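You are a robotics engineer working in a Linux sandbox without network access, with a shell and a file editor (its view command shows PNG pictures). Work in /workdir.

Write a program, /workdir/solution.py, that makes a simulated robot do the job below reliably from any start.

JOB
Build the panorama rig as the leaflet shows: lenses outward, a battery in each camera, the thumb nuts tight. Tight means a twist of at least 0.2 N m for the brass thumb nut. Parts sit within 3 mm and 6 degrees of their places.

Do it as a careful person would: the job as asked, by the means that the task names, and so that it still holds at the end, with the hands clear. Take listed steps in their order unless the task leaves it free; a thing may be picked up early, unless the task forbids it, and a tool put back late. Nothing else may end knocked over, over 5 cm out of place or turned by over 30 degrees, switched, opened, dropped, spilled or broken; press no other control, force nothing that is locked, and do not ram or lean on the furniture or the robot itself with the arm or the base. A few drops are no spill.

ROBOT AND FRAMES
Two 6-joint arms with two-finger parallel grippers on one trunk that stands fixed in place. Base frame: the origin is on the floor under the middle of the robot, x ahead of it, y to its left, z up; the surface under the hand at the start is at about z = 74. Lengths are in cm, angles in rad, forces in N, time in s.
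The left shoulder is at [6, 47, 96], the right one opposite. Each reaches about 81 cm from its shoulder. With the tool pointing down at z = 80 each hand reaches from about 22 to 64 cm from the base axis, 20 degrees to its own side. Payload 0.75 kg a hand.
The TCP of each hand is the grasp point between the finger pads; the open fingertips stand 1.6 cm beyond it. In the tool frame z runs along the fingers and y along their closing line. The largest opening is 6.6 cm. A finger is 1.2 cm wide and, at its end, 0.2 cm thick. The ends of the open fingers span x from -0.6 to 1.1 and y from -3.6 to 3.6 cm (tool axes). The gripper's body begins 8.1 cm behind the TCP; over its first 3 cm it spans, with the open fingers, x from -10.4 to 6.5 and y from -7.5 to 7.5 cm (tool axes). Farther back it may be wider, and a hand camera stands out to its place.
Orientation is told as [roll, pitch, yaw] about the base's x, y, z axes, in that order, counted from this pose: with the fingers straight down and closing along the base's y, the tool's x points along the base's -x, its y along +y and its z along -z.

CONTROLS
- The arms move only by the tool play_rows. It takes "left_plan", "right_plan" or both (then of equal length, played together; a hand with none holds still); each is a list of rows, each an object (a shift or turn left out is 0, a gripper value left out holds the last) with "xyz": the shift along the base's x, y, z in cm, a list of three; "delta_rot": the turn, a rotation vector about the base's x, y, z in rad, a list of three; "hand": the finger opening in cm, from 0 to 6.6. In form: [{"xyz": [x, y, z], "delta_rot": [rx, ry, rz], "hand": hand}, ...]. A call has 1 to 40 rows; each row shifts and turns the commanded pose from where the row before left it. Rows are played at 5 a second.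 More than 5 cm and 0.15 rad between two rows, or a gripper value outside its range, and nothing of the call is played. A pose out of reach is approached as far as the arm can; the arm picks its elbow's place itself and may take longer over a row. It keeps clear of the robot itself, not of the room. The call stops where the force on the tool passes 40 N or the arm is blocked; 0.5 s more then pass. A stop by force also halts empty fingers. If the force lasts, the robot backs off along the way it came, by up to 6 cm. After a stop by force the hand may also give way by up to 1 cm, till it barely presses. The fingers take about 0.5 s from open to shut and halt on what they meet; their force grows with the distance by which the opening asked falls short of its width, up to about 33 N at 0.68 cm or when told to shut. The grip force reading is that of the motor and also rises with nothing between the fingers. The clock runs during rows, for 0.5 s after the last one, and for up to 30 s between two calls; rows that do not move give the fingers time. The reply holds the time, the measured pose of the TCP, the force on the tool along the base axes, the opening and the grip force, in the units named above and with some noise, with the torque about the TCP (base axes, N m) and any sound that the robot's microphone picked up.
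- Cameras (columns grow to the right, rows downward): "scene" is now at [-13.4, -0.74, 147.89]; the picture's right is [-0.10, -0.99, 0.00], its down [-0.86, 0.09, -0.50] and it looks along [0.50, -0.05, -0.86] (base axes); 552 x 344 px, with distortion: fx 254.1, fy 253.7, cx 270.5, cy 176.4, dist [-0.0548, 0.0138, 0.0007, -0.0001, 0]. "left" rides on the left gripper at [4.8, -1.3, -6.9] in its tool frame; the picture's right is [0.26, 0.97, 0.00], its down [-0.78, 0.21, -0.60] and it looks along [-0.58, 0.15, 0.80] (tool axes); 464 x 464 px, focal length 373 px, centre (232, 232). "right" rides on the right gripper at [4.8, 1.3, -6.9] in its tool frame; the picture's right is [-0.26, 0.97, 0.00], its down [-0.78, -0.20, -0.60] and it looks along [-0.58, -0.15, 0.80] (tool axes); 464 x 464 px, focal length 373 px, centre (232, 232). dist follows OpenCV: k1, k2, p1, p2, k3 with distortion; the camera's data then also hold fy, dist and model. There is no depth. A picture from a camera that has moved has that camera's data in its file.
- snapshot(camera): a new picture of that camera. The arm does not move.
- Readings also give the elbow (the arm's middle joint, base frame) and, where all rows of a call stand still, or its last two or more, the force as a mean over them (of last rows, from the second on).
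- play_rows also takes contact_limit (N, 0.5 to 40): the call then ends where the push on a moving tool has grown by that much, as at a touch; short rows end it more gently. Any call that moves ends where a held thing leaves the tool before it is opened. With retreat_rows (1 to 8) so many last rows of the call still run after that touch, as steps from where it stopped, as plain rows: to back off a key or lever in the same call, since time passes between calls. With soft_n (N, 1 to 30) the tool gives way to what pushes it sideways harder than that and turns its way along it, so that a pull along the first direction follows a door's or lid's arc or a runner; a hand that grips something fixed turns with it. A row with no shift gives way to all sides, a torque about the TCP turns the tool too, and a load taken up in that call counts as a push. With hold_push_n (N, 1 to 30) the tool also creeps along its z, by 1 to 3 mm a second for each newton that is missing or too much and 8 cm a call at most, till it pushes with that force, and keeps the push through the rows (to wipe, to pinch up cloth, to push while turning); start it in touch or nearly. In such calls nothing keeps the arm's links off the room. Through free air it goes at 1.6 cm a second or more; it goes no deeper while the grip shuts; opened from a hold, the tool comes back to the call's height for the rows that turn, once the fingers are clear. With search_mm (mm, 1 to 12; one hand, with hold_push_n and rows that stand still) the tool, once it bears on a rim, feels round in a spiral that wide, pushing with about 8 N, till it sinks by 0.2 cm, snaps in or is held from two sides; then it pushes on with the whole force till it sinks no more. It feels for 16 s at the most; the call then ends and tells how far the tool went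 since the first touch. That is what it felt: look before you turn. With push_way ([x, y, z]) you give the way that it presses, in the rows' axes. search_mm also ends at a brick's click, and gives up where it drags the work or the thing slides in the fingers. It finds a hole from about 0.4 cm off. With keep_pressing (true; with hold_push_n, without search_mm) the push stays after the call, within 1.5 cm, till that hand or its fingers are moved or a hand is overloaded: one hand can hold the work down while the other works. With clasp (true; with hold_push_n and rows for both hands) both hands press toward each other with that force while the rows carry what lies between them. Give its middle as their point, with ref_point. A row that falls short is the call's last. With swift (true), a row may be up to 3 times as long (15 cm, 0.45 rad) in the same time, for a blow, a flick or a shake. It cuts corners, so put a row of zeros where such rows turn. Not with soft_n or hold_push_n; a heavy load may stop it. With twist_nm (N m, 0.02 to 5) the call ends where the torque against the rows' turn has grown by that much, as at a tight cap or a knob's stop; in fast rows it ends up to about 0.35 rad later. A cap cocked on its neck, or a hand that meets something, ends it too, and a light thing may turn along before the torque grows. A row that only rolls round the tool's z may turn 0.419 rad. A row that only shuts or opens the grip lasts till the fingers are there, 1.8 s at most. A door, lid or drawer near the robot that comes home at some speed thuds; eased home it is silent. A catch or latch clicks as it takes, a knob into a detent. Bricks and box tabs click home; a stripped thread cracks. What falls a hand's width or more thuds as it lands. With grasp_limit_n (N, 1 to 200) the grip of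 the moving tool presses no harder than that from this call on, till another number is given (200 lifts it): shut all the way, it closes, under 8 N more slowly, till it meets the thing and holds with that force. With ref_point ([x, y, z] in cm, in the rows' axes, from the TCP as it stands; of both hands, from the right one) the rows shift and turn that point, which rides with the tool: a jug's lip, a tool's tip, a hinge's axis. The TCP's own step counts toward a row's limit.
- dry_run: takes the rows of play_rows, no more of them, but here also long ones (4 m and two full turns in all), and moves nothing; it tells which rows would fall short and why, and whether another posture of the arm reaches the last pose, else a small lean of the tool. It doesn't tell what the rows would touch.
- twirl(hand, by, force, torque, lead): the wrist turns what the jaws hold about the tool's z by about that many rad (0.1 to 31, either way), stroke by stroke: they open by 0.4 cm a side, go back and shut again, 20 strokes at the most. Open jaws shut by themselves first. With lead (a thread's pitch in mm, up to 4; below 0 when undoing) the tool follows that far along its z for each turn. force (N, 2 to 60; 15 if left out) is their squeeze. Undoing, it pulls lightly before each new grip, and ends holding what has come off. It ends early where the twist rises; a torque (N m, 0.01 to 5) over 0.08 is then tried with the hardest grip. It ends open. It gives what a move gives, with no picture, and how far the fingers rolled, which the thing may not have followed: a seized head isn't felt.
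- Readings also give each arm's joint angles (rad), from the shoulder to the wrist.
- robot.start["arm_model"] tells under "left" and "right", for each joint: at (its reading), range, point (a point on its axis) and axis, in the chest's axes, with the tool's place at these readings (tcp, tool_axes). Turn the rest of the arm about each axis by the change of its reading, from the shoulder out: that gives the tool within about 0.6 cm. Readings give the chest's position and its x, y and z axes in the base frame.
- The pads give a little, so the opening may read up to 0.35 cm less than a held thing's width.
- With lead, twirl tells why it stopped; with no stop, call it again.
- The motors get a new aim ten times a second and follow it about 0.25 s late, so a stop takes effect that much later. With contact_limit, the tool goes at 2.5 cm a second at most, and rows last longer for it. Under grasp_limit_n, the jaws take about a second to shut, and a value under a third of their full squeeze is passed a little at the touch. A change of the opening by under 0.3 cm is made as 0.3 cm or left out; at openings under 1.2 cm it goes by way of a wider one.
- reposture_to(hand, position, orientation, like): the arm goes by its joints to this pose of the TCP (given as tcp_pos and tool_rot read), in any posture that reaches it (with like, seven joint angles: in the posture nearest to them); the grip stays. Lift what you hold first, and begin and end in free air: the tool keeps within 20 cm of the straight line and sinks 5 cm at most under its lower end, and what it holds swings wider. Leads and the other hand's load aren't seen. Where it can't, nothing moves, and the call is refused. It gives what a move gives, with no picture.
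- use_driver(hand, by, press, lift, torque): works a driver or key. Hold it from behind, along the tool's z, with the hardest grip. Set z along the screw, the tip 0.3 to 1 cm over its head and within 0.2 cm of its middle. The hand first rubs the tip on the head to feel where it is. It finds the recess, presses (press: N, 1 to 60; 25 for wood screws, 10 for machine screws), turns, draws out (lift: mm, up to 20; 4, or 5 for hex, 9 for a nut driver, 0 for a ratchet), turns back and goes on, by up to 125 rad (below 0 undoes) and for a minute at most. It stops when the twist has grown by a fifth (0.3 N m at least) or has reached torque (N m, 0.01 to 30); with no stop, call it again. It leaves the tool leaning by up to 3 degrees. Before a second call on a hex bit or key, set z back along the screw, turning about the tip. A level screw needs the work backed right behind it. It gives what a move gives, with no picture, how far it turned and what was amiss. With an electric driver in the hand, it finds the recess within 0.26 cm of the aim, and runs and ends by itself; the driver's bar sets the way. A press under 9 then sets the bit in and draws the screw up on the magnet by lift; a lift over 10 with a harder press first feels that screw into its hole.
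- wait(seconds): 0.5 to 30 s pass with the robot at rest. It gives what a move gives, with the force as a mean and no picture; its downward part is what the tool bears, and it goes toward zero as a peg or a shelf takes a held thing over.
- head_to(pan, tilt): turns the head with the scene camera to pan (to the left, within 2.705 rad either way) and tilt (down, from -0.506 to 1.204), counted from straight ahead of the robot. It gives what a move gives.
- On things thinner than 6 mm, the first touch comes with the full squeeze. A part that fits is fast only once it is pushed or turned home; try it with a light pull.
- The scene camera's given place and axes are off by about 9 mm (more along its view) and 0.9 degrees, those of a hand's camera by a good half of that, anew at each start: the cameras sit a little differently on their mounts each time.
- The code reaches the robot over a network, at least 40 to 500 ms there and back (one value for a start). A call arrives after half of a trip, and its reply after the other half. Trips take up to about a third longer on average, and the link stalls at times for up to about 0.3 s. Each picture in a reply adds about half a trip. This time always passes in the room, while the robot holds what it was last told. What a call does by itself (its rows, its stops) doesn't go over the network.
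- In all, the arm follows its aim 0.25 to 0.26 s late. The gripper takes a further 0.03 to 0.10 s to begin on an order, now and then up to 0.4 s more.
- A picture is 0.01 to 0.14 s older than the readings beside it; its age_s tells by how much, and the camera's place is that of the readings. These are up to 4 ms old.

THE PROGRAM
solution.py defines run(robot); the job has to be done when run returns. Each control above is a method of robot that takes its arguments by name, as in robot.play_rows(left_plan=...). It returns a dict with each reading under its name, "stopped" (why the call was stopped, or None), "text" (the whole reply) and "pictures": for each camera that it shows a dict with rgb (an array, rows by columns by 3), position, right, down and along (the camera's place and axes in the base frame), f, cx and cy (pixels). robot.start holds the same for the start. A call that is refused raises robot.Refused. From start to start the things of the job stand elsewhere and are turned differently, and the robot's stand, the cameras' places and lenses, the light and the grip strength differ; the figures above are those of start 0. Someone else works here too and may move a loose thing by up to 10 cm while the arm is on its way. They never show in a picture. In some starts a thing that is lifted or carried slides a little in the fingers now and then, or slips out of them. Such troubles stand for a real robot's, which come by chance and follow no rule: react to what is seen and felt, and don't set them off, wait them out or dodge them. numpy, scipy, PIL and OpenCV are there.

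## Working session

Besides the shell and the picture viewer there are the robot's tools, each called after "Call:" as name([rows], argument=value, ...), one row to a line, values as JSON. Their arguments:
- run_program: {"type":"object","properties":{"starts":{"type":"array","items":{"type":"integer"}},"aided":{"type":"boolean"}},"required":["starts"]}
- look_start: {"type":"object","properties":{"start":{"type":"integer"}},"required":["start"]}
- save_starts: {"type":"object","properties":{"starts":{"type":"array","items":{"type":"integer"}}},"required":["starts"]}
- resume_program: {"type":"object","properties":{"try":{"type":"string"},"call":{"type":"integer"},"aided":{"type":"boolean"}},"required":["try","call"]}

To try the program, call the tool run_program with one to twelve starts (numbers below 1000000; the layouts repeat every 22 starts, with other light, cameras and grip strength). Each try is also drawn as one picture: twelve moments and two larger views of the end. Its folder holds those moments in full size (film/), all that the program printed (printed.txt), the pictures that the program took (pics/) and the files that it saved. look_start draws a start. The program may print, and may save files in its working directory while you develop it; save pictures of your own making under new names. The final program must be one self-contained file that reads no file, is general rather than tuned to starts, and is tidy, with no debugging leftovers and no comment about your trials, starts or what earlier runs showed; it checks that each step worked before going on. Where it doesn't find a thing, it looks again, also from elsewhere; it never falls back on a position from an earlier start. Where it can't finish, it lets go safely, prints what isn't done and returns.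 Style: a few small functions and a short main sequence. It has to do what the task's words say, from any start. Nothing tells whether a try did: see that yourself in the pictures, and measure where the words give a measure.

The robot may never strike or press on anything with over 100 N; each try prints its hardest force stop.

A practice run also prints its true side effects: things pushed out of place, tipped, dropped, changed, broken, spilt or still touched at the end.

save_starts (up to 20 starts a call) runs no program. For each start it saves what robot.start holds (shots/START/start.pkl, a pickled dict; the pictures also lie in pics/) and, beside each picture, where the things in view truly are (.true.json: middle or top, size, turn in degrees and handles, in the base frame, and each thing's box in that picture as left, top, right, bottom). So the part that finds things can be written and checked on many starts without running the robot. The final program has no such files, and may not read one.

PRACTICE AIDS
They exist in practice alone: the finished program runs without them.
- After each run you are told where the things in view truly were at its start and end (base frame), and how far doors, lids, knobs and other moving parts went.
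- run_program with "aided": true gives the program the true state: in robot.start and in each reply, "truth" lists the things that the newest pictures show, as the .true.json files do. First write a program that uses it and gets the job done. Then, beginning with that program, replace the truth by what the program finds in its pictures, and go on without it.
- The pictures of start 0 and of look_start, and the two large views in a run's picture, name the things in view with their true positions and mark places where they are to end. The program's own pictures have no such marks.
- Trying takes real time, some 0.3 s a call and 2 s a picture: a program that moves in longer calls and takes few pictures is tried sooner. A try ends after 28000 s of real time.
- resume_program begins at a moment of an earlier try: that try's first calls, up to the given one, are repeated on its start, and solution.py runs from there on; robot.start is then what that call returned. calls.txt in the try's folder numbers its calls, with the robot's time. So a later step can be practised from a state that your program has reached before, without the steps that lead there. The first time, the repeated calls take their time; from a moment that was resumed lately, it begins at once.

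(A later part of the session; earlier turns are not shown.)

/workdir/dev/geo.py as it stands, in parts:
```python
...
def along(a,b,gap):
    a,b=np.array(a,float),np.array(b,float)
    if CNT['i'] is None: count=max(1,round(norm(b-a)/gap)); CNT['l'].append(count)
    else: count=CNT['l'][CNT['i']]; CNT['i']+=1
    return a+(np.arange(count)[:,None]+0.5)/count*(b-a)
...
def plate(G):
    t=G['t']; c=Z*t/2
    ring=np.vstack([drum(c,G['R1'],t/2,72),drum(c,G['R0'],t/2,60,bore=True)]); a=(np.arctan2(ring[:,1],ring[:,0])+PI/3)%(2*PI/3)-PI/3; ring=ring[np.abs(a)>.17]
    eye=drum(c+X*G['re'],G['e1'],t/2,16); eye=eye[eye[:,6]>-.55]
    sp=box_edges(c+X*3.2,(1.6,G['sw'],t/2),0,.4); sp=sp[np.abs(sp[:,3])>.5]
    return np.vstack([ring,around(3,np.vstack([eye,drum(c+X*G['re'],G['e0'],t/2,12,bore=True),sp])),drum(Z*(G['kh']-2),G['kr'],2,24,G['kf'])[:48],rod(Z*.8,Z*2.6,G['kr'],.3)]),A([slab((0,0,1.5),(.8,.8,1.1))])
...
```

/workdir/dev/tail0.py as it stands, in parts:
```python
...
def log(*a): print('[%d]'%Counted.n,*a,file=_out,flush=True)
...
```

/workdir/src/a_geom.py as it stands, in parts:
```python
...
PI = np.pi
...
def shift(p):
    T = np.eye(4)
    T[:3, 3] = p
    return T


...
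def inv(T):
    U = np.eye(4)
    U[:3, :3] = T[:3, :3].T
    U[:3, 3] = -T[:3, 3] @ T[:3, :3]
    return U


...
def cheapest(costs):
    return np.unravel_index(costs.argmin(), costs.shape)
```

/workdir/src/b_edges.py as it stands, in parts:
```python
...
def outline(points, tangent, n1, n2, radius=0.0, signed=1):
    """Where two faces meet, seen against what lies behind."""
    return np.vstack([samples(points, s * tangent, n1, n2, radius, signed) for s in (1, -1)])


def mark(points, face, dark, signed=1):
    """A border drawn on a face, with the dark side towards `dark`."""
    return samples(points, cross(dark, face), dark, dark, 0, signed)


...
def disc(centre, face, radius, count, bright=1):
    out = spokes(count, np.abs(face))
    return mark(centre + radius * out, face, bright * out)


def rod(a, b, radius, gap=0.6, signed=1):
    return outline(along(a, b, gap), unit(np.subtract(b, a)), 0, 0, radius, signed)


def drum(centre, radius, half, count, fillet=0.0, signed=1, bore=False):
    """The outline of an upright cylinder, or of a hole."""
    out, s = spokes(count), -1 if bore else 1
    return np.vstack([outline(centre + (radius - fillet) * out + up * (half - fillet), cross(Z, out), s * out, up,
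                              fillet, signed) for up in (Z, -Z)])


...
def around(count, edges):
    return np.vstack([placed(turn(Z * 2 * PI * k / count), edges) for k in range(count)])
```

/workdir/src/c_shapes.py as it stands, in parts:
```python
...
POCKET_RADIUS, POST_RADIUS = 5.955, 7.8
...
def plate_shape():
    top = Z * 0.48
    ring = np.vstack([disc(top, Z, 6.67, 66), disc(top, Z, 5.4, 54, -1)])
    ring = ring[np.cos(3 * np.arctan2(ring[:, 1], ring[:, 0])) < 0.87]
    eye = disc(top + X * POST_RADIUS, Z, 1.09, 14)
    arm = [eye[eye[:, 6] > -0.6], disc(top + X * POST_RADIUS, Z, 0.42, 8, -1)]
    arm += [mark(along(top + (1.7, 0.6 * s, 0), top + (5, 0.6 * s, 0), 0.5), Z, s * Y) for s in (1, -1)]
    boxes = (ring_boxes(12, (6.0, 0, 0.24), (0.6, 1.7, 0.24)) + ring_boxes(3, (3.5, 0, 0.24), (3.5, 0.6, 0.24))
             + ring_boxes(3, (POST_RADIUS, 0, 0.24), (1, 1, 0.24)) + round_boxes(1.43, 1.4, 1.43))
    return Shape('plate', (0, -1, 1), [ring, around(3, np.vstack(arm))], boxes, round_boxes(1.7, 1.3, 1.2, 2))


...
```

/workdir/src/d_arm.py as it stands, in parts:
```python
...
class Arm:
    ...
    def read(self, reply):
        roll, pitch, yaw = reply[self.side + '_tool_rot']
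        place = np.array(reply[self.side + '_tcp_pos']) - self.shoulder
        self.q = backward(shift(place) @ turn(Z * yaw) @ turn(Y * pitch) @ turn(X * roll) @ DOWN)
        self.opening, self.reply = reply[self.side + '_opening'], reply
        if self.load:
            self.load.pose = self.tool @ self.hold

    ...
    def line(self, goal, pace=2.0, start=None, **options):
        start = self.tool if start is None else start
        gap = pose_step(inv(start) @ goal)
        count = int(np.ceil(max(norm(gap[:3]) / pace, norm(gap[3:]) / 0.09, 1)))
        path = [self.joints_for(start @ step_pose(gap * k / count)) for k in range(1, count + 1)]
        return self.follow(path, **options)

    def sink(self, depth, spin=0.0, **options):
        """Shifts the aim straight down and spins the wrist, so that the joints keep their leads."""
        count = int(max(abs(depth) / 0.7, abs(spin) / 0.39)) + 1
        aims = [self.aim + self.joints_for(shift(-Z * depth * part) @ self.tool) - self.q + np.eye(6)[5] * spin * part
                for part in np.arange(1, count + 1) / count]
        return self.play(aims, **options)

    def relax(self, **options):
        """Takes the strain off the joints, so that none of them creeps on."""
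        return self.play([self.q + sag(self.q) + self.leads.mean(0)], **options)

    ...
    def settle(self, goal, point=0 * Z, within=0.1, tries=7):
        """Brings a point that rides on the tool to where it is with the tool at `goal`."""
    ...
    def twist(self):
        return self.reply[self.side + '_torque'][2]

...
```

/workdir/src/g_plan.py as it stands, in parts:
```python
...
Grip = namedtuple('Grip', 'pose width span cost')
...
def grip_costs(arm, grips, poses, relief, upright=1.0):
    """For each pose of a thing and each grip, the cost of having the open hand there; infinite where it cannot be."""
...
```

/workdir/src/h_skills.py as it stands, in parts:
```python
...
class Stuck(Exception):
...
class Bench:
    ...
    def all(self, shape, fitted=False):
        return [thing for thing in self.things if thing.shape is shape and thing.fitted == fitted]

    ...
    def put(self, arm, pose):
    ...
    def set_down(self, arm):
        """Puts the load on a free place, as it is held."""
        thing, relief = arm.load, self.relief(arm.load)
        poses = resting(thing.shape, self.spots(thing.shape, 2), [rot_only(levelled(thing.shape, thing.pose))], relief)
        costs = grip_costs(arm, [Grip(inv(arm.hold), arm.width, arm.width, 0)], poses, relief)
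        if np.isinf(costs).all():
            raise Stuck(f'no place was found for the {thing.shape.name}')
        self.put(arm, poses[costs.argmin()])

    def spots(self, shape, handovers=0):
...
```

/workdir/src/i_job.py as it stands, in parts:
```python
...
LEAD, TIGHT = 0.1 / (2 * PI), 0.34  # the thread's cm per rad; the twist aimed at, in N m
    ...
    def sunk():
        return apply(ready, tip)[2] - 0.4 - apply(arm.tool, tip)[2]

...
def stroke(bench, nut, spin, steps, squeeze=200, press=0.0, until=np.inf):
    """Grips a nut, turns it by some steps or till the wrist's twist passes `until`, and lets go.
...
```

```bash
cd /workdir && cat src/i_job.py; echo ------; cat dev/tail0.py dev/u.py dev/h1.py dev/h2.py dev/f2.py dev/build.py dev/p1.py
```

```text
# ---------------------------------------------------------------- the job

# For each kind, in the leaflet's order: its host, its seats there, the turns that sit alike, how far it goes in, and
# how far above its seat the fingers let it go. A nut's seat is where the thread begins.
Joint = namedtuple('Joint', 'host seats twins depth short')
JOINTS = {
    CAMERA: Joint(BASE, [pocket @ shift(Z * 4.3) for pocket in POCKETS], [UPRIGHT], 1.05, 0),
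    BATTERY: Joint(CAMERA, [shift(Z * 2.4)], spins(2), 2.6, 1.1),
    TUBE: Joint(BASE, [post @ shift(Z * 4.625) for post in POSTS],
                [spin @ flip for spin in spins(8) for flip in (UPRIGHT, INVERTED)], 9.425, 1.6),
    PLATE: Joint(BASE, [level(0, 0, 8.375, PI / 6)], spins(3), 1.925, 0),
    NUT: Joint(BASE, [post @ shift(Z * 10.3) for post in POSTS], spins(8), 1.0, 0.1),
}
FIXED, SEATED = (0.2, 0.2, 0.12, 0.006, 0.006, 0.02), (0.15, 0.15, 0.6, 0.03, 0.03, 0.05)
NUT_GRIP, NUT_OPENING = DOWN @ shift([-0.15, 0, -1.15]), 4.0
LEAD, TIGHT = 0.1 / (2 * PI), 0.34  # the thread's cm per rad; the twist aimed at, in N m


def choose_site(bench):
    """Where on the mat the right hand reaches all of the base from straight above, with the least in the way."""
    room, reach = bench.relief(bench.base, *bench.clutter()).room(), away(bench.right.shoulder)
    cost = np.maximum(reach - 47, 0) ** 2 / 2 - 0.3 * np.minimum(room, 13) + np.maximum(24 - away(HANDOVER), 0)
    cost += 99 * (room < 10.6) + 99 * ~inside(bench.mat.pose, 8 - MAT_HALF, MAT_HALF - 8)
    for thing in bench.clutter():
        cost += np.interp(Relief(bench.mat, [thing]).room(), (10.5, 10.6, 14), (2, 1, 0))
    place = PLACES[cheapest(cost)]
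    return level(*place, MAT_TOP, np.arctan2(*(bench.right.shoulder[:2] - place)[::-1]) - PI / 6)


def in_the_way(bench, thing):
    """Whether a thing lies on the site, or where the built rig would keep the hands from it."""
    rig, fixtures = Thing(RIG, bench.site), bench.others(bench.base, *bench.clutter())
    before, after = (pick_costs(bench.arms, GRIPS[thing.shape], thing, Relief(bench.mat, fixtures + more)).min()
                     for more in ([], [rig]))
    return thing.gap_to(rig) < 1.2 or after > before + 1.5


def prepare_site(bench):
    """Clears the site and brings the base there."""
    bench.site = choose_site(bench)
    log('site',bench.site[:3,3],norm((bench.site[:3,3]-bench.right.shoulder)[:2])) #DEV
    for _ in range(20):
        near = [thing for thing in bench.clutter() if norm(thing.at - bench.site[:3, 3]) < 25 and not thing.times_parked]
        if any(bench.park(thing) for thing in near if in_the_way(bench, thing)):
            continue
        if norm(bench.base.at - bench.site[:3, 3]) < 2:
            return
        leg = bench.fetch([bench.base], [bench.site @ spin for spin in spins(3)])
        if leg:
            bench.put(leg.arm, leg.pose)
    raise Stuck('the base could not be brought within reach')


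def free_seats(bench, shape):
    hosts = [bench.base] if JOINTS[shape].host is BASE else bench.all(JOINTS[shape].host, True)
    return [(host, seat) for host in hosts for seat in JOINTS[shape].seats
            if all(norm(thing.at - (host.pose @ seat)[:3, 3]) > 1.5 for thing in bench.all(shape, True))]


def install(bench, shape):
    """Fills every seat for a kind of part."""
    joint = JOINTS[shape]
    for _ in range(15 + 6 * KINDS[shape].count):
        mark_state(bench) #DEV
        seats = [(host, seat @ twin) for host, seat in free_seats(bench, shape) for twin in joint.twins]
        if not seats:
            return
        goals = [shift(Z * joint.short) @ host.pose @ seat for host, seat in seats]
        leg = bench.fetch(bench.required(shape), goals, bench.right)
        if leg:
            insert(bench, leg, *seats[leg.goal])
    raise Stuck(f'a {shape.name} would not go into its place')


def insert(bench, leg, host, seat):
    """Puts the held thing into a seat; if it won't go in, it is set down again."""
    thing, arm, joint = leg.thing, leg.arm, JOINTS[leg.thing.shape]
    for attempt in range(4):
        if not bench.carry(arm, shift(Z * (joint.depth + 2)) @ host.pose @ seat):
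            return
        view = bench.regard(arm)
        if view is None:
            break
        bench.refit(host, view, FIXED, 0, least=0.4)
        if enter(arm, host.pose @ seat, joint, feel=attempt > 0):
            bench.let_go(arm)
            thing.pose = host.pose @ seat
            check_seated(bench, arm, thing)
            return
        if not bench.holding(arm):
            return
    log('GAVE UP',thing.shape.name) #DEV
    thing.failed_grips.append(leg.grip)
    bench.set_down(arm)


def enter(arm, home, joint, feel):
    """Lowers the load into its seat, feeling for the mouth if asked to. Returns whether it went in."""
    lowest = apply(rot_only(home), arm.load.shape.points)[:, 2].min()
    tip = apply(arm.hold @ inv(home), home[:3, 3] + Z * lowest)
    ready, way = shift(Z * (joint.depth + 0.4)) @ home @ inv(arm.hold), joint.depth - joint.short

    def sunk():
        return apply(ready, tip)[2] - 0.4 - apply(arm.tool, tip)[2]

    def note(tag): log('   ',tag,'mm',(apply(arm.tool,tip)-apply(ready,tip)+Z*.4)*10,'rot',np.degrees(rotvec(arm.tool@inv(ready))),'F',arm.reply['right_ft_force'],(arm.reply['stopped'] or '')[25:110]) #DEV
    if not arm.line(ready, 1.0):
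        return False
    arm.settle(ready, tip, 0.12, 5)
    note('ready') #DEV
    arm.line(shift(-Z * 1.4) @ ready, 0.4, start=ready, learn=False)
    note('peck') #DEV
    if sunk() < 0.55 and feel:
        arm.play([], rest=3, hold_push_n=6, search_mm=4, push_way=[0, 0, -1])
        arm.lose_aim()
        note('search') #DEV
    reached = 1.0
    for depth in sorted({min(2.0, way), way}):
        if sunk() < reached - 0.45:
            return False
        if sunk() < depth + 0.1:
            arm.sink(depth + 0.2 - sunk())
            note('down') #DEV
        reached = depth
    return sunk() > way - 0.45


def check_seated(bench, arm, thing):
    """A thing counts as fitted once it is seen in its seat."""
    home, view = thing.pose, arm.snap()
    if not bench.refit(thing, view, SEATED, 0, least=0.4):
        bench.lose(thing)
        return
    thing.fitted = norm(thing.at - home[:3, 3]) < 0.45 and thing.pose[:3, 2] @ home[:3, 2] > np.cos(0.1)
    if not thing.fitted: log('NOT SEATED') #DEV


def follow_rig(bench):
    """Finds the rig anew by its plate, since turning a nut shifts it."""
    plate = bench.all(PLATE, True)[0]
    views = bench.views_of(bench.right, plate.at, [(24, -1.5, 0, 0), (24, 0, 0, 0)])
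    guesses = [plate.pose] + [pose for _, pose in hunt(views, PLATE, UPRIGHT, plate.at[2], 0.48, THIRD_CIRCLE, 1)]
    fit = max((identify(PLATE, guess, views, []) for guess in guesses), key=lambda fit: fit.support)
    log('rig %.2f'%fit.support,(fit.pose-plate.pose)[:3,3],np.degrees(rotvec(fit.pose@inv(plate.pose)))) #DEV
    if fit.support > 0.5:
        change = min((fit.pose @ spin @ inv(plate.pose) for spin in spins(3)), key=lambda T: abs(yaw_of(T)))
        base = change @ bench.base.pose
        bench.place(bench.base, level(*base[:2, 3], bench.base.at[2], yaw_of(base)))


def straddle(bench, nut, spin):
    """Brings the open fingers down round a nut, with the wrist at that spin. Returns whether they got there."""
    arm = bench.right
    if arm.adrift:
        arm.fix_aim()
    arm.sink(0, spin - arm.q[5])
    if not bench.refit(nut, arm.snap(), (0.3, 0.3, 0.2, 0.02, 0.02, 0.01), 50, least=0.4):
        return False
    goal = shift(nut.at) @ turn(Z * yaw_of(arm.tool @ DOWN)) @ NUT_GRIP
    return arm.line(goal, 1.0) and arm.settle(goal, Z, 0.12, 5) and arm.relax()


def stroke(bench, nut, spin, steps, squeeze=200, press=0.0, until=np.inf):
    """Grips a nut, turns it by some steps or till the wrist's twist passes `until`, and lets go.

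    With `press`, a fingertip is first pushed onto the plate. Returns the twists after each step, if the nut was gripped.
    """
    arm, twists = bench.right, []
    if not straddle(bench, nut, spin):
        return twists
    if press:
        arm.sink(press)
    arm.jaws(0, grasp_limit_n=squeeze)
    gripped = 2.25 < arm.opening < 2.8 and apply(arm.tool, Z)[2] > nut.at[2] - 0.6
    log('    grip',(apply(arm.tool,Z)-nut.at)*10,arm.opening,arm.reply['right_grip_force'],'Fz',arm.reply['right_ft_force'][2],'h %.2f'%(nut.at[2]-bench.base.at[2])) #DEV
    for step in steps * bool(gripped):
        if not arm.sink(LEAD * step, step, rest=0):
            break
        twists.append(arm.twist())
        if twists[-1] > until:
            break
    log('    twists',np.array(twists),(apply(arm.tool,Z)-nut.at)*10,'Fz',arm.reply['right_ft_force'][2],peek(bench,nut)) #DEV
    arm.relax()
    arm.jaws(NUT_OPENING)
    arm.line(shift(Z * 2) @ arm.tool)
    return twists


def tighten(bench, nut):
    """Runs a nut down, in whole strokes while it is surely free and then in steps till it bears, and wrenches it tight."""
    arm = bench.right
    above = arm.joints_for(shift(nut.at + Z * 2.5) @ NUT_GRIP)
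    if not bench.travel(arm, arm.tool_at(np.r_[above[:5], -2.7]), NUT_OPENING):
        return False
    idle = np.mean([arm.twist() for _ in range(4) if arm.sink(0, 0.28, rest=0)] or 0)
    log('    idle',idle) #DEV
    while nut.strokes < 5 and nut.at[2] > bench.base.at[2] + 9.95:
        if not stroke(bench, nut, -2.75, [5.5], squeeze=8):
            return False
        nut.strokes += 1
    for _ in range(5):
        twists = stroke(bench, nut, -2.75, [0.28] * 19, until=idle + 0.15)
        if not twists:
            return False
        if twists[-1] > idle + 0.15:
            inward = np.arctan2(*(bench.base.at - nut.at)[1::-1])
            spin = (arm.q[5] + np.arctan2(arm.tool[1, 1], arm.tool[0, 1]) - inward + PI / 2) % PI - PI / 2
            peaks = [max(stroke(bench, nut, spin - 0.4, [0.1] * 8, press=1.2), default=0) - idle for _ in range(3)]
            log('    peaks',np.array(peaks)) #DEV
            if max(peaks) > 0.2:
                return True
    return False


def tighten_nuts(bench):
    for _ in range(8):
        slack = [nut for nut in bench.all(NUT, True) if not nut.tight]
        if not slack:
            return
        follow_rig(bench)
        mark_state(bench) #DEV
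        slack[0].tight = tighten(bench, slack[0])
        bench.let_go(bench.right, NUT_OPENING - GAP)
    raise Stuck('a nut would not come tight')


def undone(bench):
    """What is left to do, in words."""
    counts = [(KINDS[shape].count - len(bench.all(shape, True)), f'{shape.name}(s) to fit') for shape in JOINTS]
    counts.append((KINDS[NUT].count - sum(nut.tight for nut in bench.all(NUT, True)), 'nut(s) to tighten'))
    return ', '.join(f'{count} {what}' for count, what in counts if count)


def run(robot):
    robot=Counted(robot) #DEV
    bench = Bench(robot)
    try:
        bench.survey()
        mark_state(bench) #DEV
        prepare_site(bench)
        for shape in JOINTS:
            install(bench, shape)
        tighten_nuts(bench)
    except (Stuck, robot.Refused) as trouble:
        print(f'Stopped: {trouble}')
    bench.withdraw()
    print(f'Not done: {undone(bench)}' if undone(bench) else 'The rig is built and its nuts are tight.')
    log('END',undone(bench)) #DEV
------


import pickle,time,io
np.set_printoptions(precision=2,suppress=True,linewidth=200)
_out=open('log.txt','w')
def log(*a): print('[%d]'%Counted.n,*a,file=_out,flush=True)
class Counted:
    n=0
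    def __init__(s,r): s.r=r; s.start=r.start; s.Refused=r.Refused
    def __getattr__(s,k):
        f=getattr(s.r,k)
        def g(**kw):
            Counted.n+=1; return f(**kw)
        return g
def dump(bench,name):
    class P(pickle.Pickler):
        def persistent_id(s,o):
            if isinstance(o,Shape): return o.name.upper()
            if isinstance(o,Counted): return 'robot'
            if isinstance(o,type) and o in(Bench,Arm,Thing,View): return o.__name__
            if isinstance(o,dict) and 'text' in o and 'pictures' in o: return ('d',{k:v for k,v in o.items() if k!='pictures'})
    for v in getattr(bench,'views',[]): v.colour=v.mixed=None
    P(open(name,'wb'),2).dump((Counted.n,bench))
def undump(name,robot):
    class U(pickle.Unpickler):
        def persistent_load(s,k): return robot if k=='robot' else k[1] if isinstance(k,tuple) else globals()[k]
    Counted.n,b=U(open(name,'rb')).load(); return b
import os
def show(view,items,others):
    os.makedirs('ov',exist_ok=True); im=cv2.resize(view.rgb[...,::-1],None,fx=2,fy=2,interpolation=cv2.INTER_CUBIC)
    for shape,pose in items:
        _,_,u,_,_=showing(view,shape,pose,screens(view,pose[:3,3],shape.size,others))
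        for p in u: cv2.circle(im,tuple((((p+.5)*2-.5)*8).round().astype(int)),10,(0,0,255),-1,cv2.LINE_AA,3)
    cv2.imwrite('ov/%04d_%s.jpg'%(Counted.n,items[0][0].name),im,[1,85])
def mark_state(b): dump(b,'s%d.pkl'%Counted.n); log('=== STATE',Counted.n,b.right.reply['time'])
def peek(b,thing,word='nut'):
    if 'truth' not in b.right.robot.start: return ''
    T=b.right.robot.snapshot(camera='right').get('truth',[])
    n=[t for t in T if word in t['name'] and norm(np.subtract(t['centre'],thing.at)[:2])<3]
    return [(t['centre'],t['yaw']) for t in n],[t['yaw'] for t in T if t['name'] in('rig base','blue top plate')]
# offline helpers on dumped states
import sys; sys.path.insert(0,'/workdir/dev')
import build,pickle,time,json,os,glob
os.chdir('/tmp'); exec(build.source()); exec(open('/workdir/dev/tail0.py').read()); os.chdir('/workdir'); log=print
from mont import mont
cv2.setNumThreads(1)
def sv(s):
    f=sorted(glob.glob(f'/workdir/runs/*_start{s}/survey.pkl'))[-1]; return undump(f,None)
def draw(v,things,sc=1):
    im=cv2.resize(v.rgb[...,::-1],None,fx=sc,fy=sc)
    for t in things:
        _,_,u,_,_=showing(v,t.shape,t.pose,screens(v,t.at,t.shape.size,[o for o in things if o is not t and o.shape is not MAT]))
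        for p in u: cv2.circle(im,tuple((((p+.5)*sc-.5)*8).round().astype(int)),6,(0,0,255),-1,cv2.LINE_AA,3)
    return im
def tic(m,t=[time.process_time()]): print('  [%s %.1fs]'%(m,time.process_time()-t[0])); t[0]=time.process_time()
def truth(s): return json.load(open(f'/workdir/shots/{s}/pics/000_scene.true.json'))['things']
def onplane(v,px,z):
    r=v.pose[:3,:3]@np.r_[np.array(px)-v.centre,v.f]; return v.eye+r*(z-v.eye[2])/r[2]
def pic_at(run,call):
    calls=[int(l.split()[0]) for l in open(f'/workdir/runs/{run}/calls.txt') if 'snapshot' in l]
    fs=sorted((f for f in glob.glob(f'/workdir/runs/{run}/pics/*.png') if not os.path.basename(f).startswith('000')),key=lambda f:int(os.path.basename(f).split('_')[0]))
    assert len(fs)==len(calls),(len(fs),len(calls))
    f=fs[calls.index(call)]; d=json.load(open(f[:-3]+'json')); d['rgb']=cv2.imread(f)[...,::-1].copy(); d['side']='left' if 'left' in f else 'right'; return d
GIVEN={}
def view_at(b,run,call,opening):
    d=pic_at(run,call); a=getattr(b,d['side'])
    C=np.eye(4); C[:3]=np.c_[d['right'],d['down'],d['along'],d['position']]; U,_,V=np.linalg.svd(C[:3,:3]); C[:3,:3]=U@V
    j=json.load(open(f'/workdir/runs/{run}/pics/000_{a.side}.json')) if os.path.exists(f'/workdir/runs/{run}/pics/000_{a.side}.json') else None
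    s=int(run.split('start')[1]); st=pickle.load(open(f'/workdir/shots/{s}/start.pkl','rb')); j=st['pictures'][a.side]
    C0=np.eye(4); C0[:3]=np.c_[j['right'],j['down'],j['along'],j['position']]; U,_,V=np.linalg.svd(C0[:3,:3]); C0[:3,:3]=U@V
    r,p,y=st[a.side+'_tool_rot']; T0=shift(st[a.side+'_tcp_pos'])@turn(Z*y)@turn(Y*p)@turn(X*r)@DOWN
    a.q=backward(shift(-a.shoulder)@C@inv(inv(T0)@C0)); a.opening=opening
    return View(a,d)
exec(open('/workdir/dev/u.py').read())
show=lambda *a:None
def hold_of(b):
    j=JOINTS[PLATE]; seats=[(h,s@t) for h,s in free_seats(b,PLATE) for t in j.twins]; goals=[h.pose@s for h,s in seats]
    p=b.all(PLATE)[0]; leg=route(b.arms,GRIPS[PLATE],[(p,pick_costs(b.arms,GRIPS[PLATE],p,b.relief(p)))],[],goals,b.relief(p),b.right)
    return p,inv(leg.grip.pose)
ims=[]
for run,st,calls in (('029_start7',639,(648,660,668)),('029_start5',585,(594,)),('029_start4',600,(609,))):
    b=undump(f'runs/{run}/s{st}.pkl',None); p,H=hold_of(b); a=b.right
    for c in calls:
        v=view_at(b,run,c,2.68); a.load,a.hold=p,H; a.snap=lambda:v; p.pose=v.tool@H
        if c==calls[0] and len(sys.argv)>1: ims.append(draw(v,[p],2))
        b.regard(a); ims.append(draw(v,[p],2))
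mont(ims[:6],'view/a.png',3,0.62)
exec(open('/workdir/dev/h1.py').read().split('ims=[]')[0])
ims=[]
def circ(v,im,P,r,z,col,sc=3,c=(0,0)):
    u=v.project(apply(P,np.c_[r*spokes(48)[:,:2]+c,np.full(48,z)]))[0]
    for p in u: cv2.circle(im,tuple((((p+.5)*sc-.5)*8).round().astype(int)),9,col,-1,cv2.LINE_AA,3)
for run,st,c,op in (('029_start7',639,648,2.68),('029_start4',600,609,2.68),('029_start7',639,641,4.2)):
    b=undump(f'runs/{run}/s{st}.pkl',None); p,H=hold_of(b); a=b.right
    v=view_at(b,run,c,op); a.load,a.hold=p,H; a.snap=lambda:v
    if op<3: b.regard(a)
    else: b.refit(p,v)
    im=cv2.resize(v.rgb[...,::-1],None,fx=3,fy=3,interpolation=cv2.INTER_CUBIC)
    circ(v,im,p.pose,1.3,2.86,(0,0,255)); circ(v,im,p.pose,1.4,2.5,(0,255,0)); circ(v,im,p.pose,1.3,.48,(0,255,255)); circ(v,im,p.pose,5.4,0,(255,0,255));circ(v,im,p.pose,5.4,.48,(0,0,255))
    ims.append(im[200:1100,400:1000] if op<3 else im[:900,400:1000])
mont(ims,'view/a.png',3,1)
from f1 import *
import u
def upgrade(b):
    d=b.__dict__; d.pop('base',None)
    for t in b.things+[b.mat]: t.tight,t.failed_grips,t.times_parked=False,[],0
    for v in d.get('views',[]): v.colour=None
    for a in b.arms: a.width=0
    b.site=b.base.pose; b.table=inside(b.mat.pose,(-21,-61),(45,61))&~inside(b.leaflet.pose,(0,-22),(40,22)); return b
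if __name__=='__main__':
  for s in sys.argv[1:]:
    b=upgrade(sv(s)); b.things=b.others(*b.clutter()); L=[]
    u.log=lambda *a:L.append(a); t0=time.process_time()
    d=b.find(b.views,[],None); print('doubt',s,np.round(d).tolist())
    if d: b.find(b.views,d,None)
    report(b,s)
    print('   %.0fs'%(time.process_time()-t0),' '.join(n[:3]+':'+','.join('%d'%(100*a[3]) for a in L if a[1]==n) for n in('plate','camera','battery','nut')),flush=True)
    del b.views; dump(b,f'/workdir/dev/w{s}.pkl')
import sys,glob
def source(): return ''.join(open(f).read() for f in sorted(glob.glob('/workdir/src/*.py')))
if __name__=='__main__':
    s=source()+''.join(open(f).read() for f in sys.argv[1:])
    compile(s,'solution.py','exec'); open('/workdir/solution.py','w').write(s); print(len(s.splitlines()),'lines')
from u import *
import u
def mock(s,verbose=False,b=None):
    b=b or undump(f'dev/w{s}.pkl',None); legs=[]
    u.log=print if verbose else (lambda *a:0); u.mark_state=lambda b:0
    def pick(thing,arm,grip):
        arm.load=thing; T=thing.pose@grip.pose; legs.append('%s%s%.0f%s'%(thing.shape.name[:3],arm.side[0].upper(),np.degrees(np.arccos(min(1,-T[2,2]))),'*%.1f'%grip.cost if grip.cost>=1 else '')); return True
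    def put(arm,pose): arm.load.pose=levelled(arm.load.shape,pose); arm.load=None; legs[-1]+='>'
    def ins(bench,leg,host,seat): leg.thing.pose=host.pose@seat; leg.thing.fitted=True; leg.arm.load=None; legs[-1]=legs[-1].replace('R0','').replace('R1 ','')
    b.pick,b.put,u.insert,b.search=pick,put,ins,lambda:0
    t0=time.process_time()
    try: prepare_site(b)
    except Stuck as e: print(s,'STUCK',e)
    for sh in JOINTS:
        try: install(b,sh)
        except Stuck as e:
            print(s,'STUCK',e,[(t.at.round(1).tolist(),round(np.degrees(np.arccos(t.pose[2,2])))) for t in b.all(sh)])
            for t,(h,seat) in zip(b.all(sh),free_seats(b,sh)): t.pose=h.pose@seat; t.fitted=True
    print(s,'%.0fs'%(time.process_time()-t0),len(legs),'base',b.base.at[:2].round(),'%.0f'%norm((b.base.at-b.right.shoulder)[:2]),' '.join(l for l in legs if len(l)>3 and l[3:] not in('R1','R2','L0>','L1>')),flush=True)
    return b
if __name__=='__main__':
    for s in sys.argv[1:]: mock(s)
```

```bash
cd /workdir && python3 - <<'EOF'
import re
def sub(f,a,b,n=1):
    s=open(f).read(); assert s.count(a)>=1,(f,a); open(f,'w').write(s.replace(a,b) if n==0 else s.replace(a,b,n))
J='src/i_job.py'
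sub(J,"LEAD, TIGHT = 0.1 / (2 * PI), 0.34  # the thread's cm per rad; the twist aimed at, in N m","LEAD, BEARING, TIGHT = 0.1 / (2 * PI), 0.15, 0.23  # the thread's cm per rad; twists in N m")
sub(J,"    return sunk() > way - 0.45\n","    return sunk() > min(way - 0.45, 0.6 * way)\n")
sub(J,"    return arm.line(goal, 1.0) and arm.settle(goal, Z, 0.12, 5) and arm.relax()\n","""    if not arm.line(goal, 1.0):
        return False
    arm.settle(goal, Z, 0.12, 5)
    return arm.relax()
""")
sub(J,'''def stroke(bench, nut, spin, steps, squeeze=200, press=0.0, until=np.inf):
    """Grips a nut, turns it by some steps or till the wrist's twist passes `until`, and lets go.

    With `press`, a fingertip is first pushed onto the plate. Returns the twists after each step, if the nut was gripped.
    """''','''def stroke(bench, nut, spin, steps, squeeze=200, until=np.inf):
    """Grips a nut, turns it by some steps or till the wrist's twist passes `until`, and lets go.

    Returns the twists after each step, if the nut was gripped.
    """''')
sub(J,"    if press:\n        arm.sink(press)\n","")
s=open(J).read()
i=s.index("    for _ in range(5):\n        twists = stroke(bench, nut, -2.75, [0.28]"); j=s.index("def tighten_nuts")
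s=s[:i]+'''    for _ in range(5):
        twists = stroke(bench, nut, -2.75, [0.28] * 19, until=idle + BEARING)
        if not twists:
            return False
        if twists[-1] > idle + BEARING and wrench(bench, nut, idle):
            return True
    return False


def wrench(bench, nut, idle):
    """Turns a nut that bears with the hardest grip, till the pads slip. Returns whether it took a tight nut's twist."""
    peaks = []
    for spin in (-0.4, -0.2, -0.55, -0.3):
        peaks.append(max(stroke(bench, nut, spin, [0.1] * 8), default=0) - idle)
        log('    peaks',np.array(peaks)) #DEV
        if peaks[-1] < BEARING / 2 or (len(peaks) > 1 and max(peaks) > TIGHT):
            break
    return max(peaks) > TIGHT


'''+s[j:]
open(J,'w').write(s)
C='src/c_shapes.py'
sub(C,"""    ring = np.vstack([disc(top, Z, 6.67, 66), disc(top, Z, 5.4, 54, -1)])
""","""    ring = np.vstack([disc(top, Z, 6.67, 66), drum(top / 2, 6.67, 0.24, 66)[132:],
                      disc(top, Z, 5.4, 54, -1), drum(top / 2, 5.4, 0.24, 54, bore=True)[108:]])
    knob = [rod(Z * 0.6, Z * 2.5, 1.4, 0.3), drum(Z * 1.43, 1.4, 1.43, 24, 0.35)[:48]]
""")
sub(C,"""    arm += [mark(along(top + (1.7, 0.6 * s, 0), top + (5, 0.6 * s, 0), 0.5), Z, s * Y) for s in (1, -1)]
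""","""    for out in (Y, -Y):
        side = along(X * 1.7 + 0.6 * out, X * 5 + 0.6 * out, 0.5)
        arm += [mark(side + top, Z, out), outline(side, X, out, -Z)]
""")
sub(C,"[ring, around(3, np.vstack(arm))], boxes","[ring, *knob, around(3, np.vstack(arm))], boxes")
H='src/h_skills.py'
sub(H,"""        costs = grip_costs(arm, [Grip(inv(arm.hold), arm.width, arm.width, 0)], poses, relief)
        if np.isinf(costs).all():
            raise Stuck(f'no place was found for the {thing.shape.name}')
        self.put(arm, poses[costs.argmin()])
""","""        grips = [Grip(inv(arm.hold) @ shift(-Z * back), arm.width, arm.width, 5 * back) for back in (0, 0.5, 1, 2)]
        costs = grip_costs(arm, grips, poses, relief)
        if np.isinf(costs).all():
            raise Stuck(f'no place was found for the {thing.shape.name}')
        self.put(arm, poses[cheapest(costs)[0]])
""")
sub('dev/tail0.py',"o in(Bench,Arm,Thing,View)","o in(Bench,Arm,Thing,View,Grip,Leg)")
EOF
python3 dev/h1.py 2>&1 | tail -20
```

```text
route plate [2.01]
  hold plate 0.74 72 [-0.03 -0.    0.04] [-0.1  -0.44  0.13] 2.68
  hold plate 0.74 69 [ 0.11 -0.01 -0.  ] [0.17 0.93 0.35] 2.68
  hold plate 0.59 79 [-0.04  0.05 -0.23] [-1.41 -3.04 -3.66] 2.68
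route plate [2.01]
  hold plate 0.71 40 [-0.08 -0.03 -0.12] [ 0.56 -0.85  0.02] 2.68
route plate [2.02]
  hold plate 0.75 81 [ 0.03  0.02 -0.14] [0.18 0.01 0.13] 2.68
```

View /workdir/view/a.png

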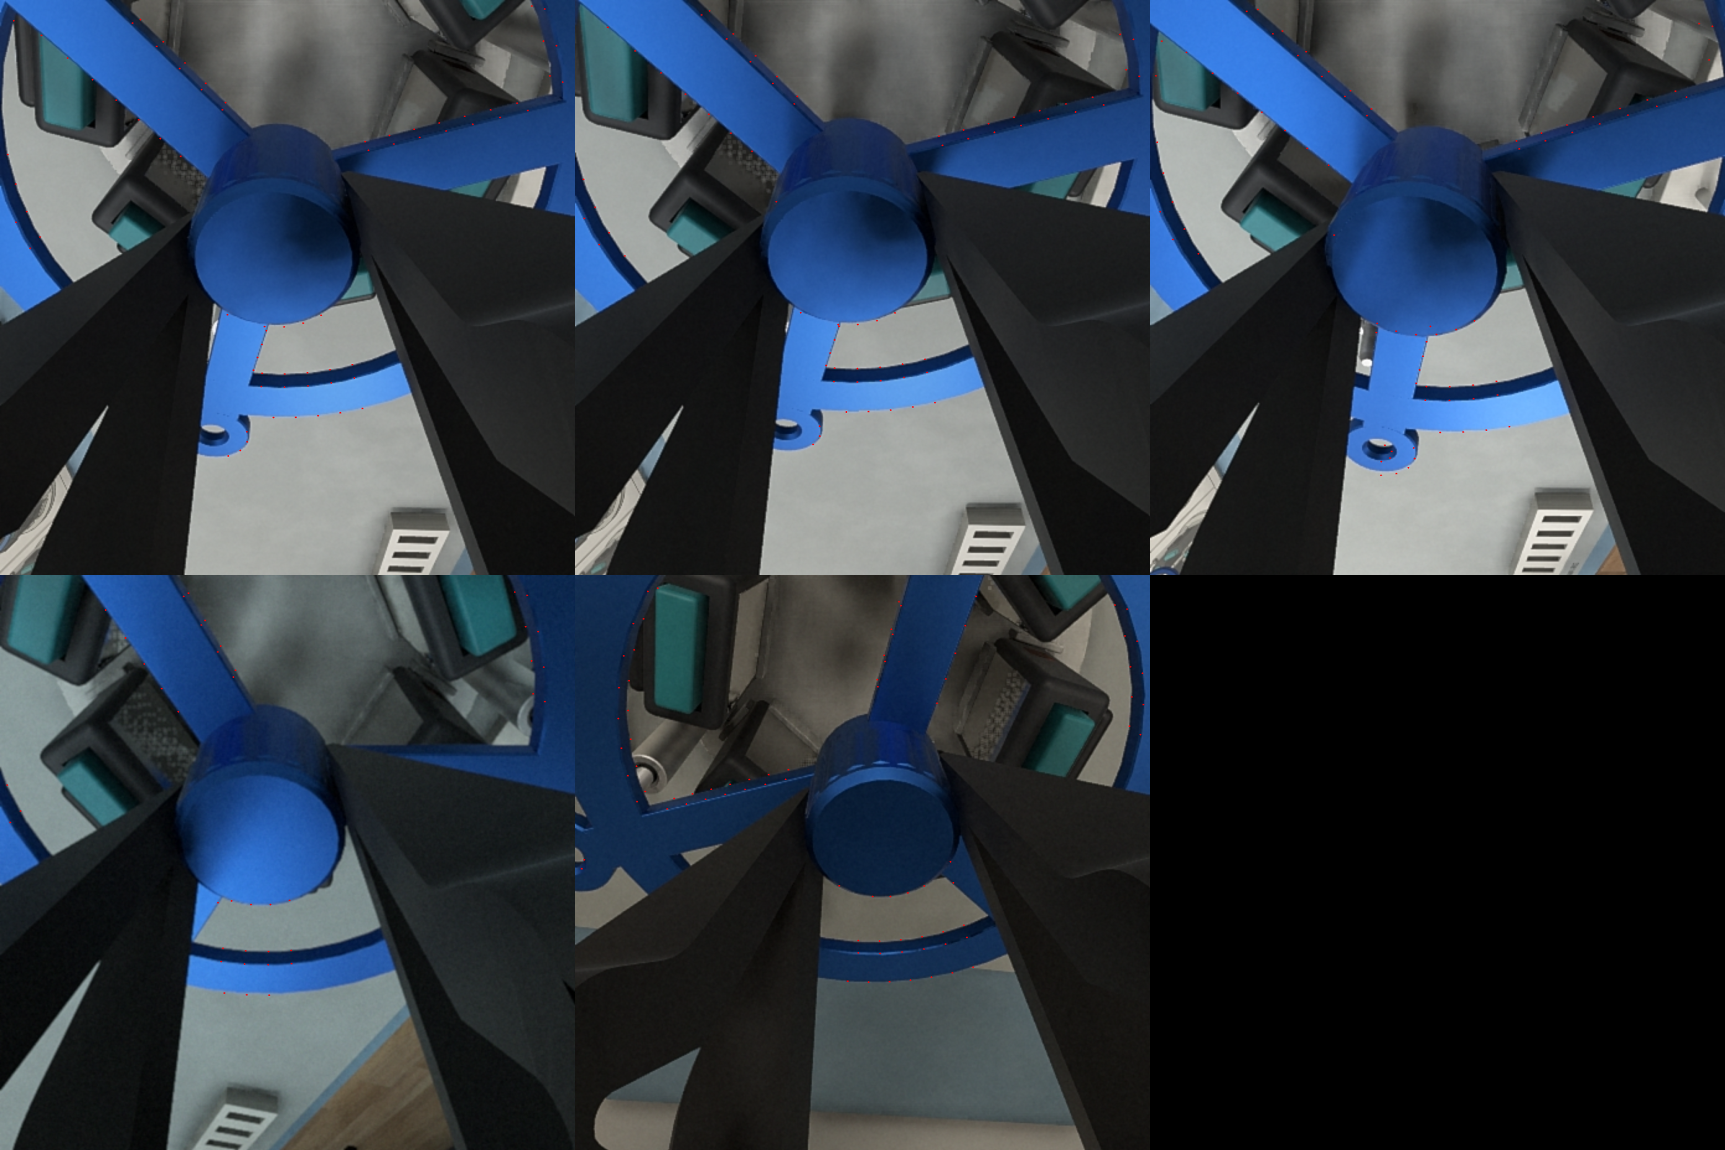

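```bash
cd /workdir && python3 - <<'EOF'
def sub(f,a,b,n=1):
    s=open(f).read(); assert s.count(a)>=1,(f,a); open(f,'w').write(s.replace(a,b) if n==0 else s.replace(a,b,n))
C='src/c_shapes.py'
sub(C,"""    ring = np.vstack([disc(top, Z, 6.67, 66), drum(top / 2, 6.67, 0.24, 66)[132:],
                      disc(top, Z, 5.4, 54, -1), drum(top / 2, 5.4, 0.24, 54, bore=True)[108:]])""","""    ring = np.vstack([disc(top, Z, 6.67, 96), drum(top / 2, 6.67, 0.24, 96)[192:],
                      disc(top, Z, 5.4, 84, -1), drum(top / 2, 5.4, 0.24, 84, bore=True)[168:]])""")
sub(C,"X * 5 + 0.6 * out, 0.5)","X * 5.2 + 0.6 * out, 0.3)")
sub(C,"eye = disc(top + X * POST_RADIUS, Z, 1.09, 14)","eye = disc(top + X * POST_RADIUS, Z, 1.09, 24)")
sub(C,"disc(top + X * POST_RADIUS, Z, 0.42, 8, -1)","disc(top + X * POST_RADIUS, Z, 0.42, 12, -1)")
sub(C,"drum(Z * 1.43, 1.4, 1.43, 24, 0.35)[:48]","drum(Z * 1.43, 1.4, 1.43, 36, 0.35)[:72]")
EOF
python3 dev/h1.py 2>&1 | tail -20; ls runs/*/survey.pkl | wc -l; cat dev/f1.py
```

```text
route plate [2.01]
  hold plate 0.76 117 [-0.02 -0.01  0.05] [-0.09 -0.58  0.19] 2.68
  hold plate 0.73 110 [ 0.11 -0.01 -0.01] [0.1  0.87 0.36] 2.68
  hold plate 0.65 125 [-0.04  0.05 -0.23] [-1.67 -3.07 -3.71] 2.68
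route plate [2.01]
  hold plate 0.72 66 [-0.09 -0.02 -0.12] [ 0.63 -0.8   0.01] 2.68
route plate [2.02]
  hold plate 0.77 133 [ 0.02  0.02 -0.14] [ 0.14 -0.02  0.22] 2.68
20
from u import *
import u
def mid(t): return apply(t.pose,(t.shape.points.min(0)+t.shape.points.max(0))/2)
def alltruth(s):
    out=[]
    for c in('scene','left','right'):
        for t in json.load(open(f'/workdir/shots/{s}/pics/000_{c}.true.json'))['things']:
            if not any(o['name']==t['name'] and norm(np.subtract(o['centre'],t['centre']))<.3 for o in out): out.append(t)
    return out
NAMES={'rig camera':CAMERA,'teal battery':BATTERY,'blue top plate':PLATE,'brass thumb nut':NUT}
def report(b,s):
    print('== start',s,'mat',b.mat.at[:2],'base',b.base.at[:2],{sh.name:len(b.all(sh)) for sh in (PLATE,CAMERA,BATTERY,NUT)})
    for t in alltruth(s):
        sh=NAMES.get(t['name'])
        if not sh: continue
        m=min(b.all(sh),key=lambda x:norm(mid(x)-t['centre']),default=None)
        if m is None or norm(mid(m)-t['centre'])>1.5+(sh is PLATE): print('   MISS',sh.name,t['centre'],'tilt',t['tilt'],'yaw',t['yaw']); continue
        tilt=np.degrees(np.arccos(m.pose[2,2])); dy=(np.degrees(yaw_of(m.pose))+90-t['yaw']+180)%360-180
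        if abs(tilt-t['tilt'])>6 or (sh is CAMERA and tilt<30 and abs(dy)>6): print('   WRONG',sh.name,t['centre'],'tilt',t['tilt'],round(tilt),'dyaw',round(dy))

if __name__=='__main__':
  for s in sys.argv[1:]:
    b=sv(s); report(b,s)
```

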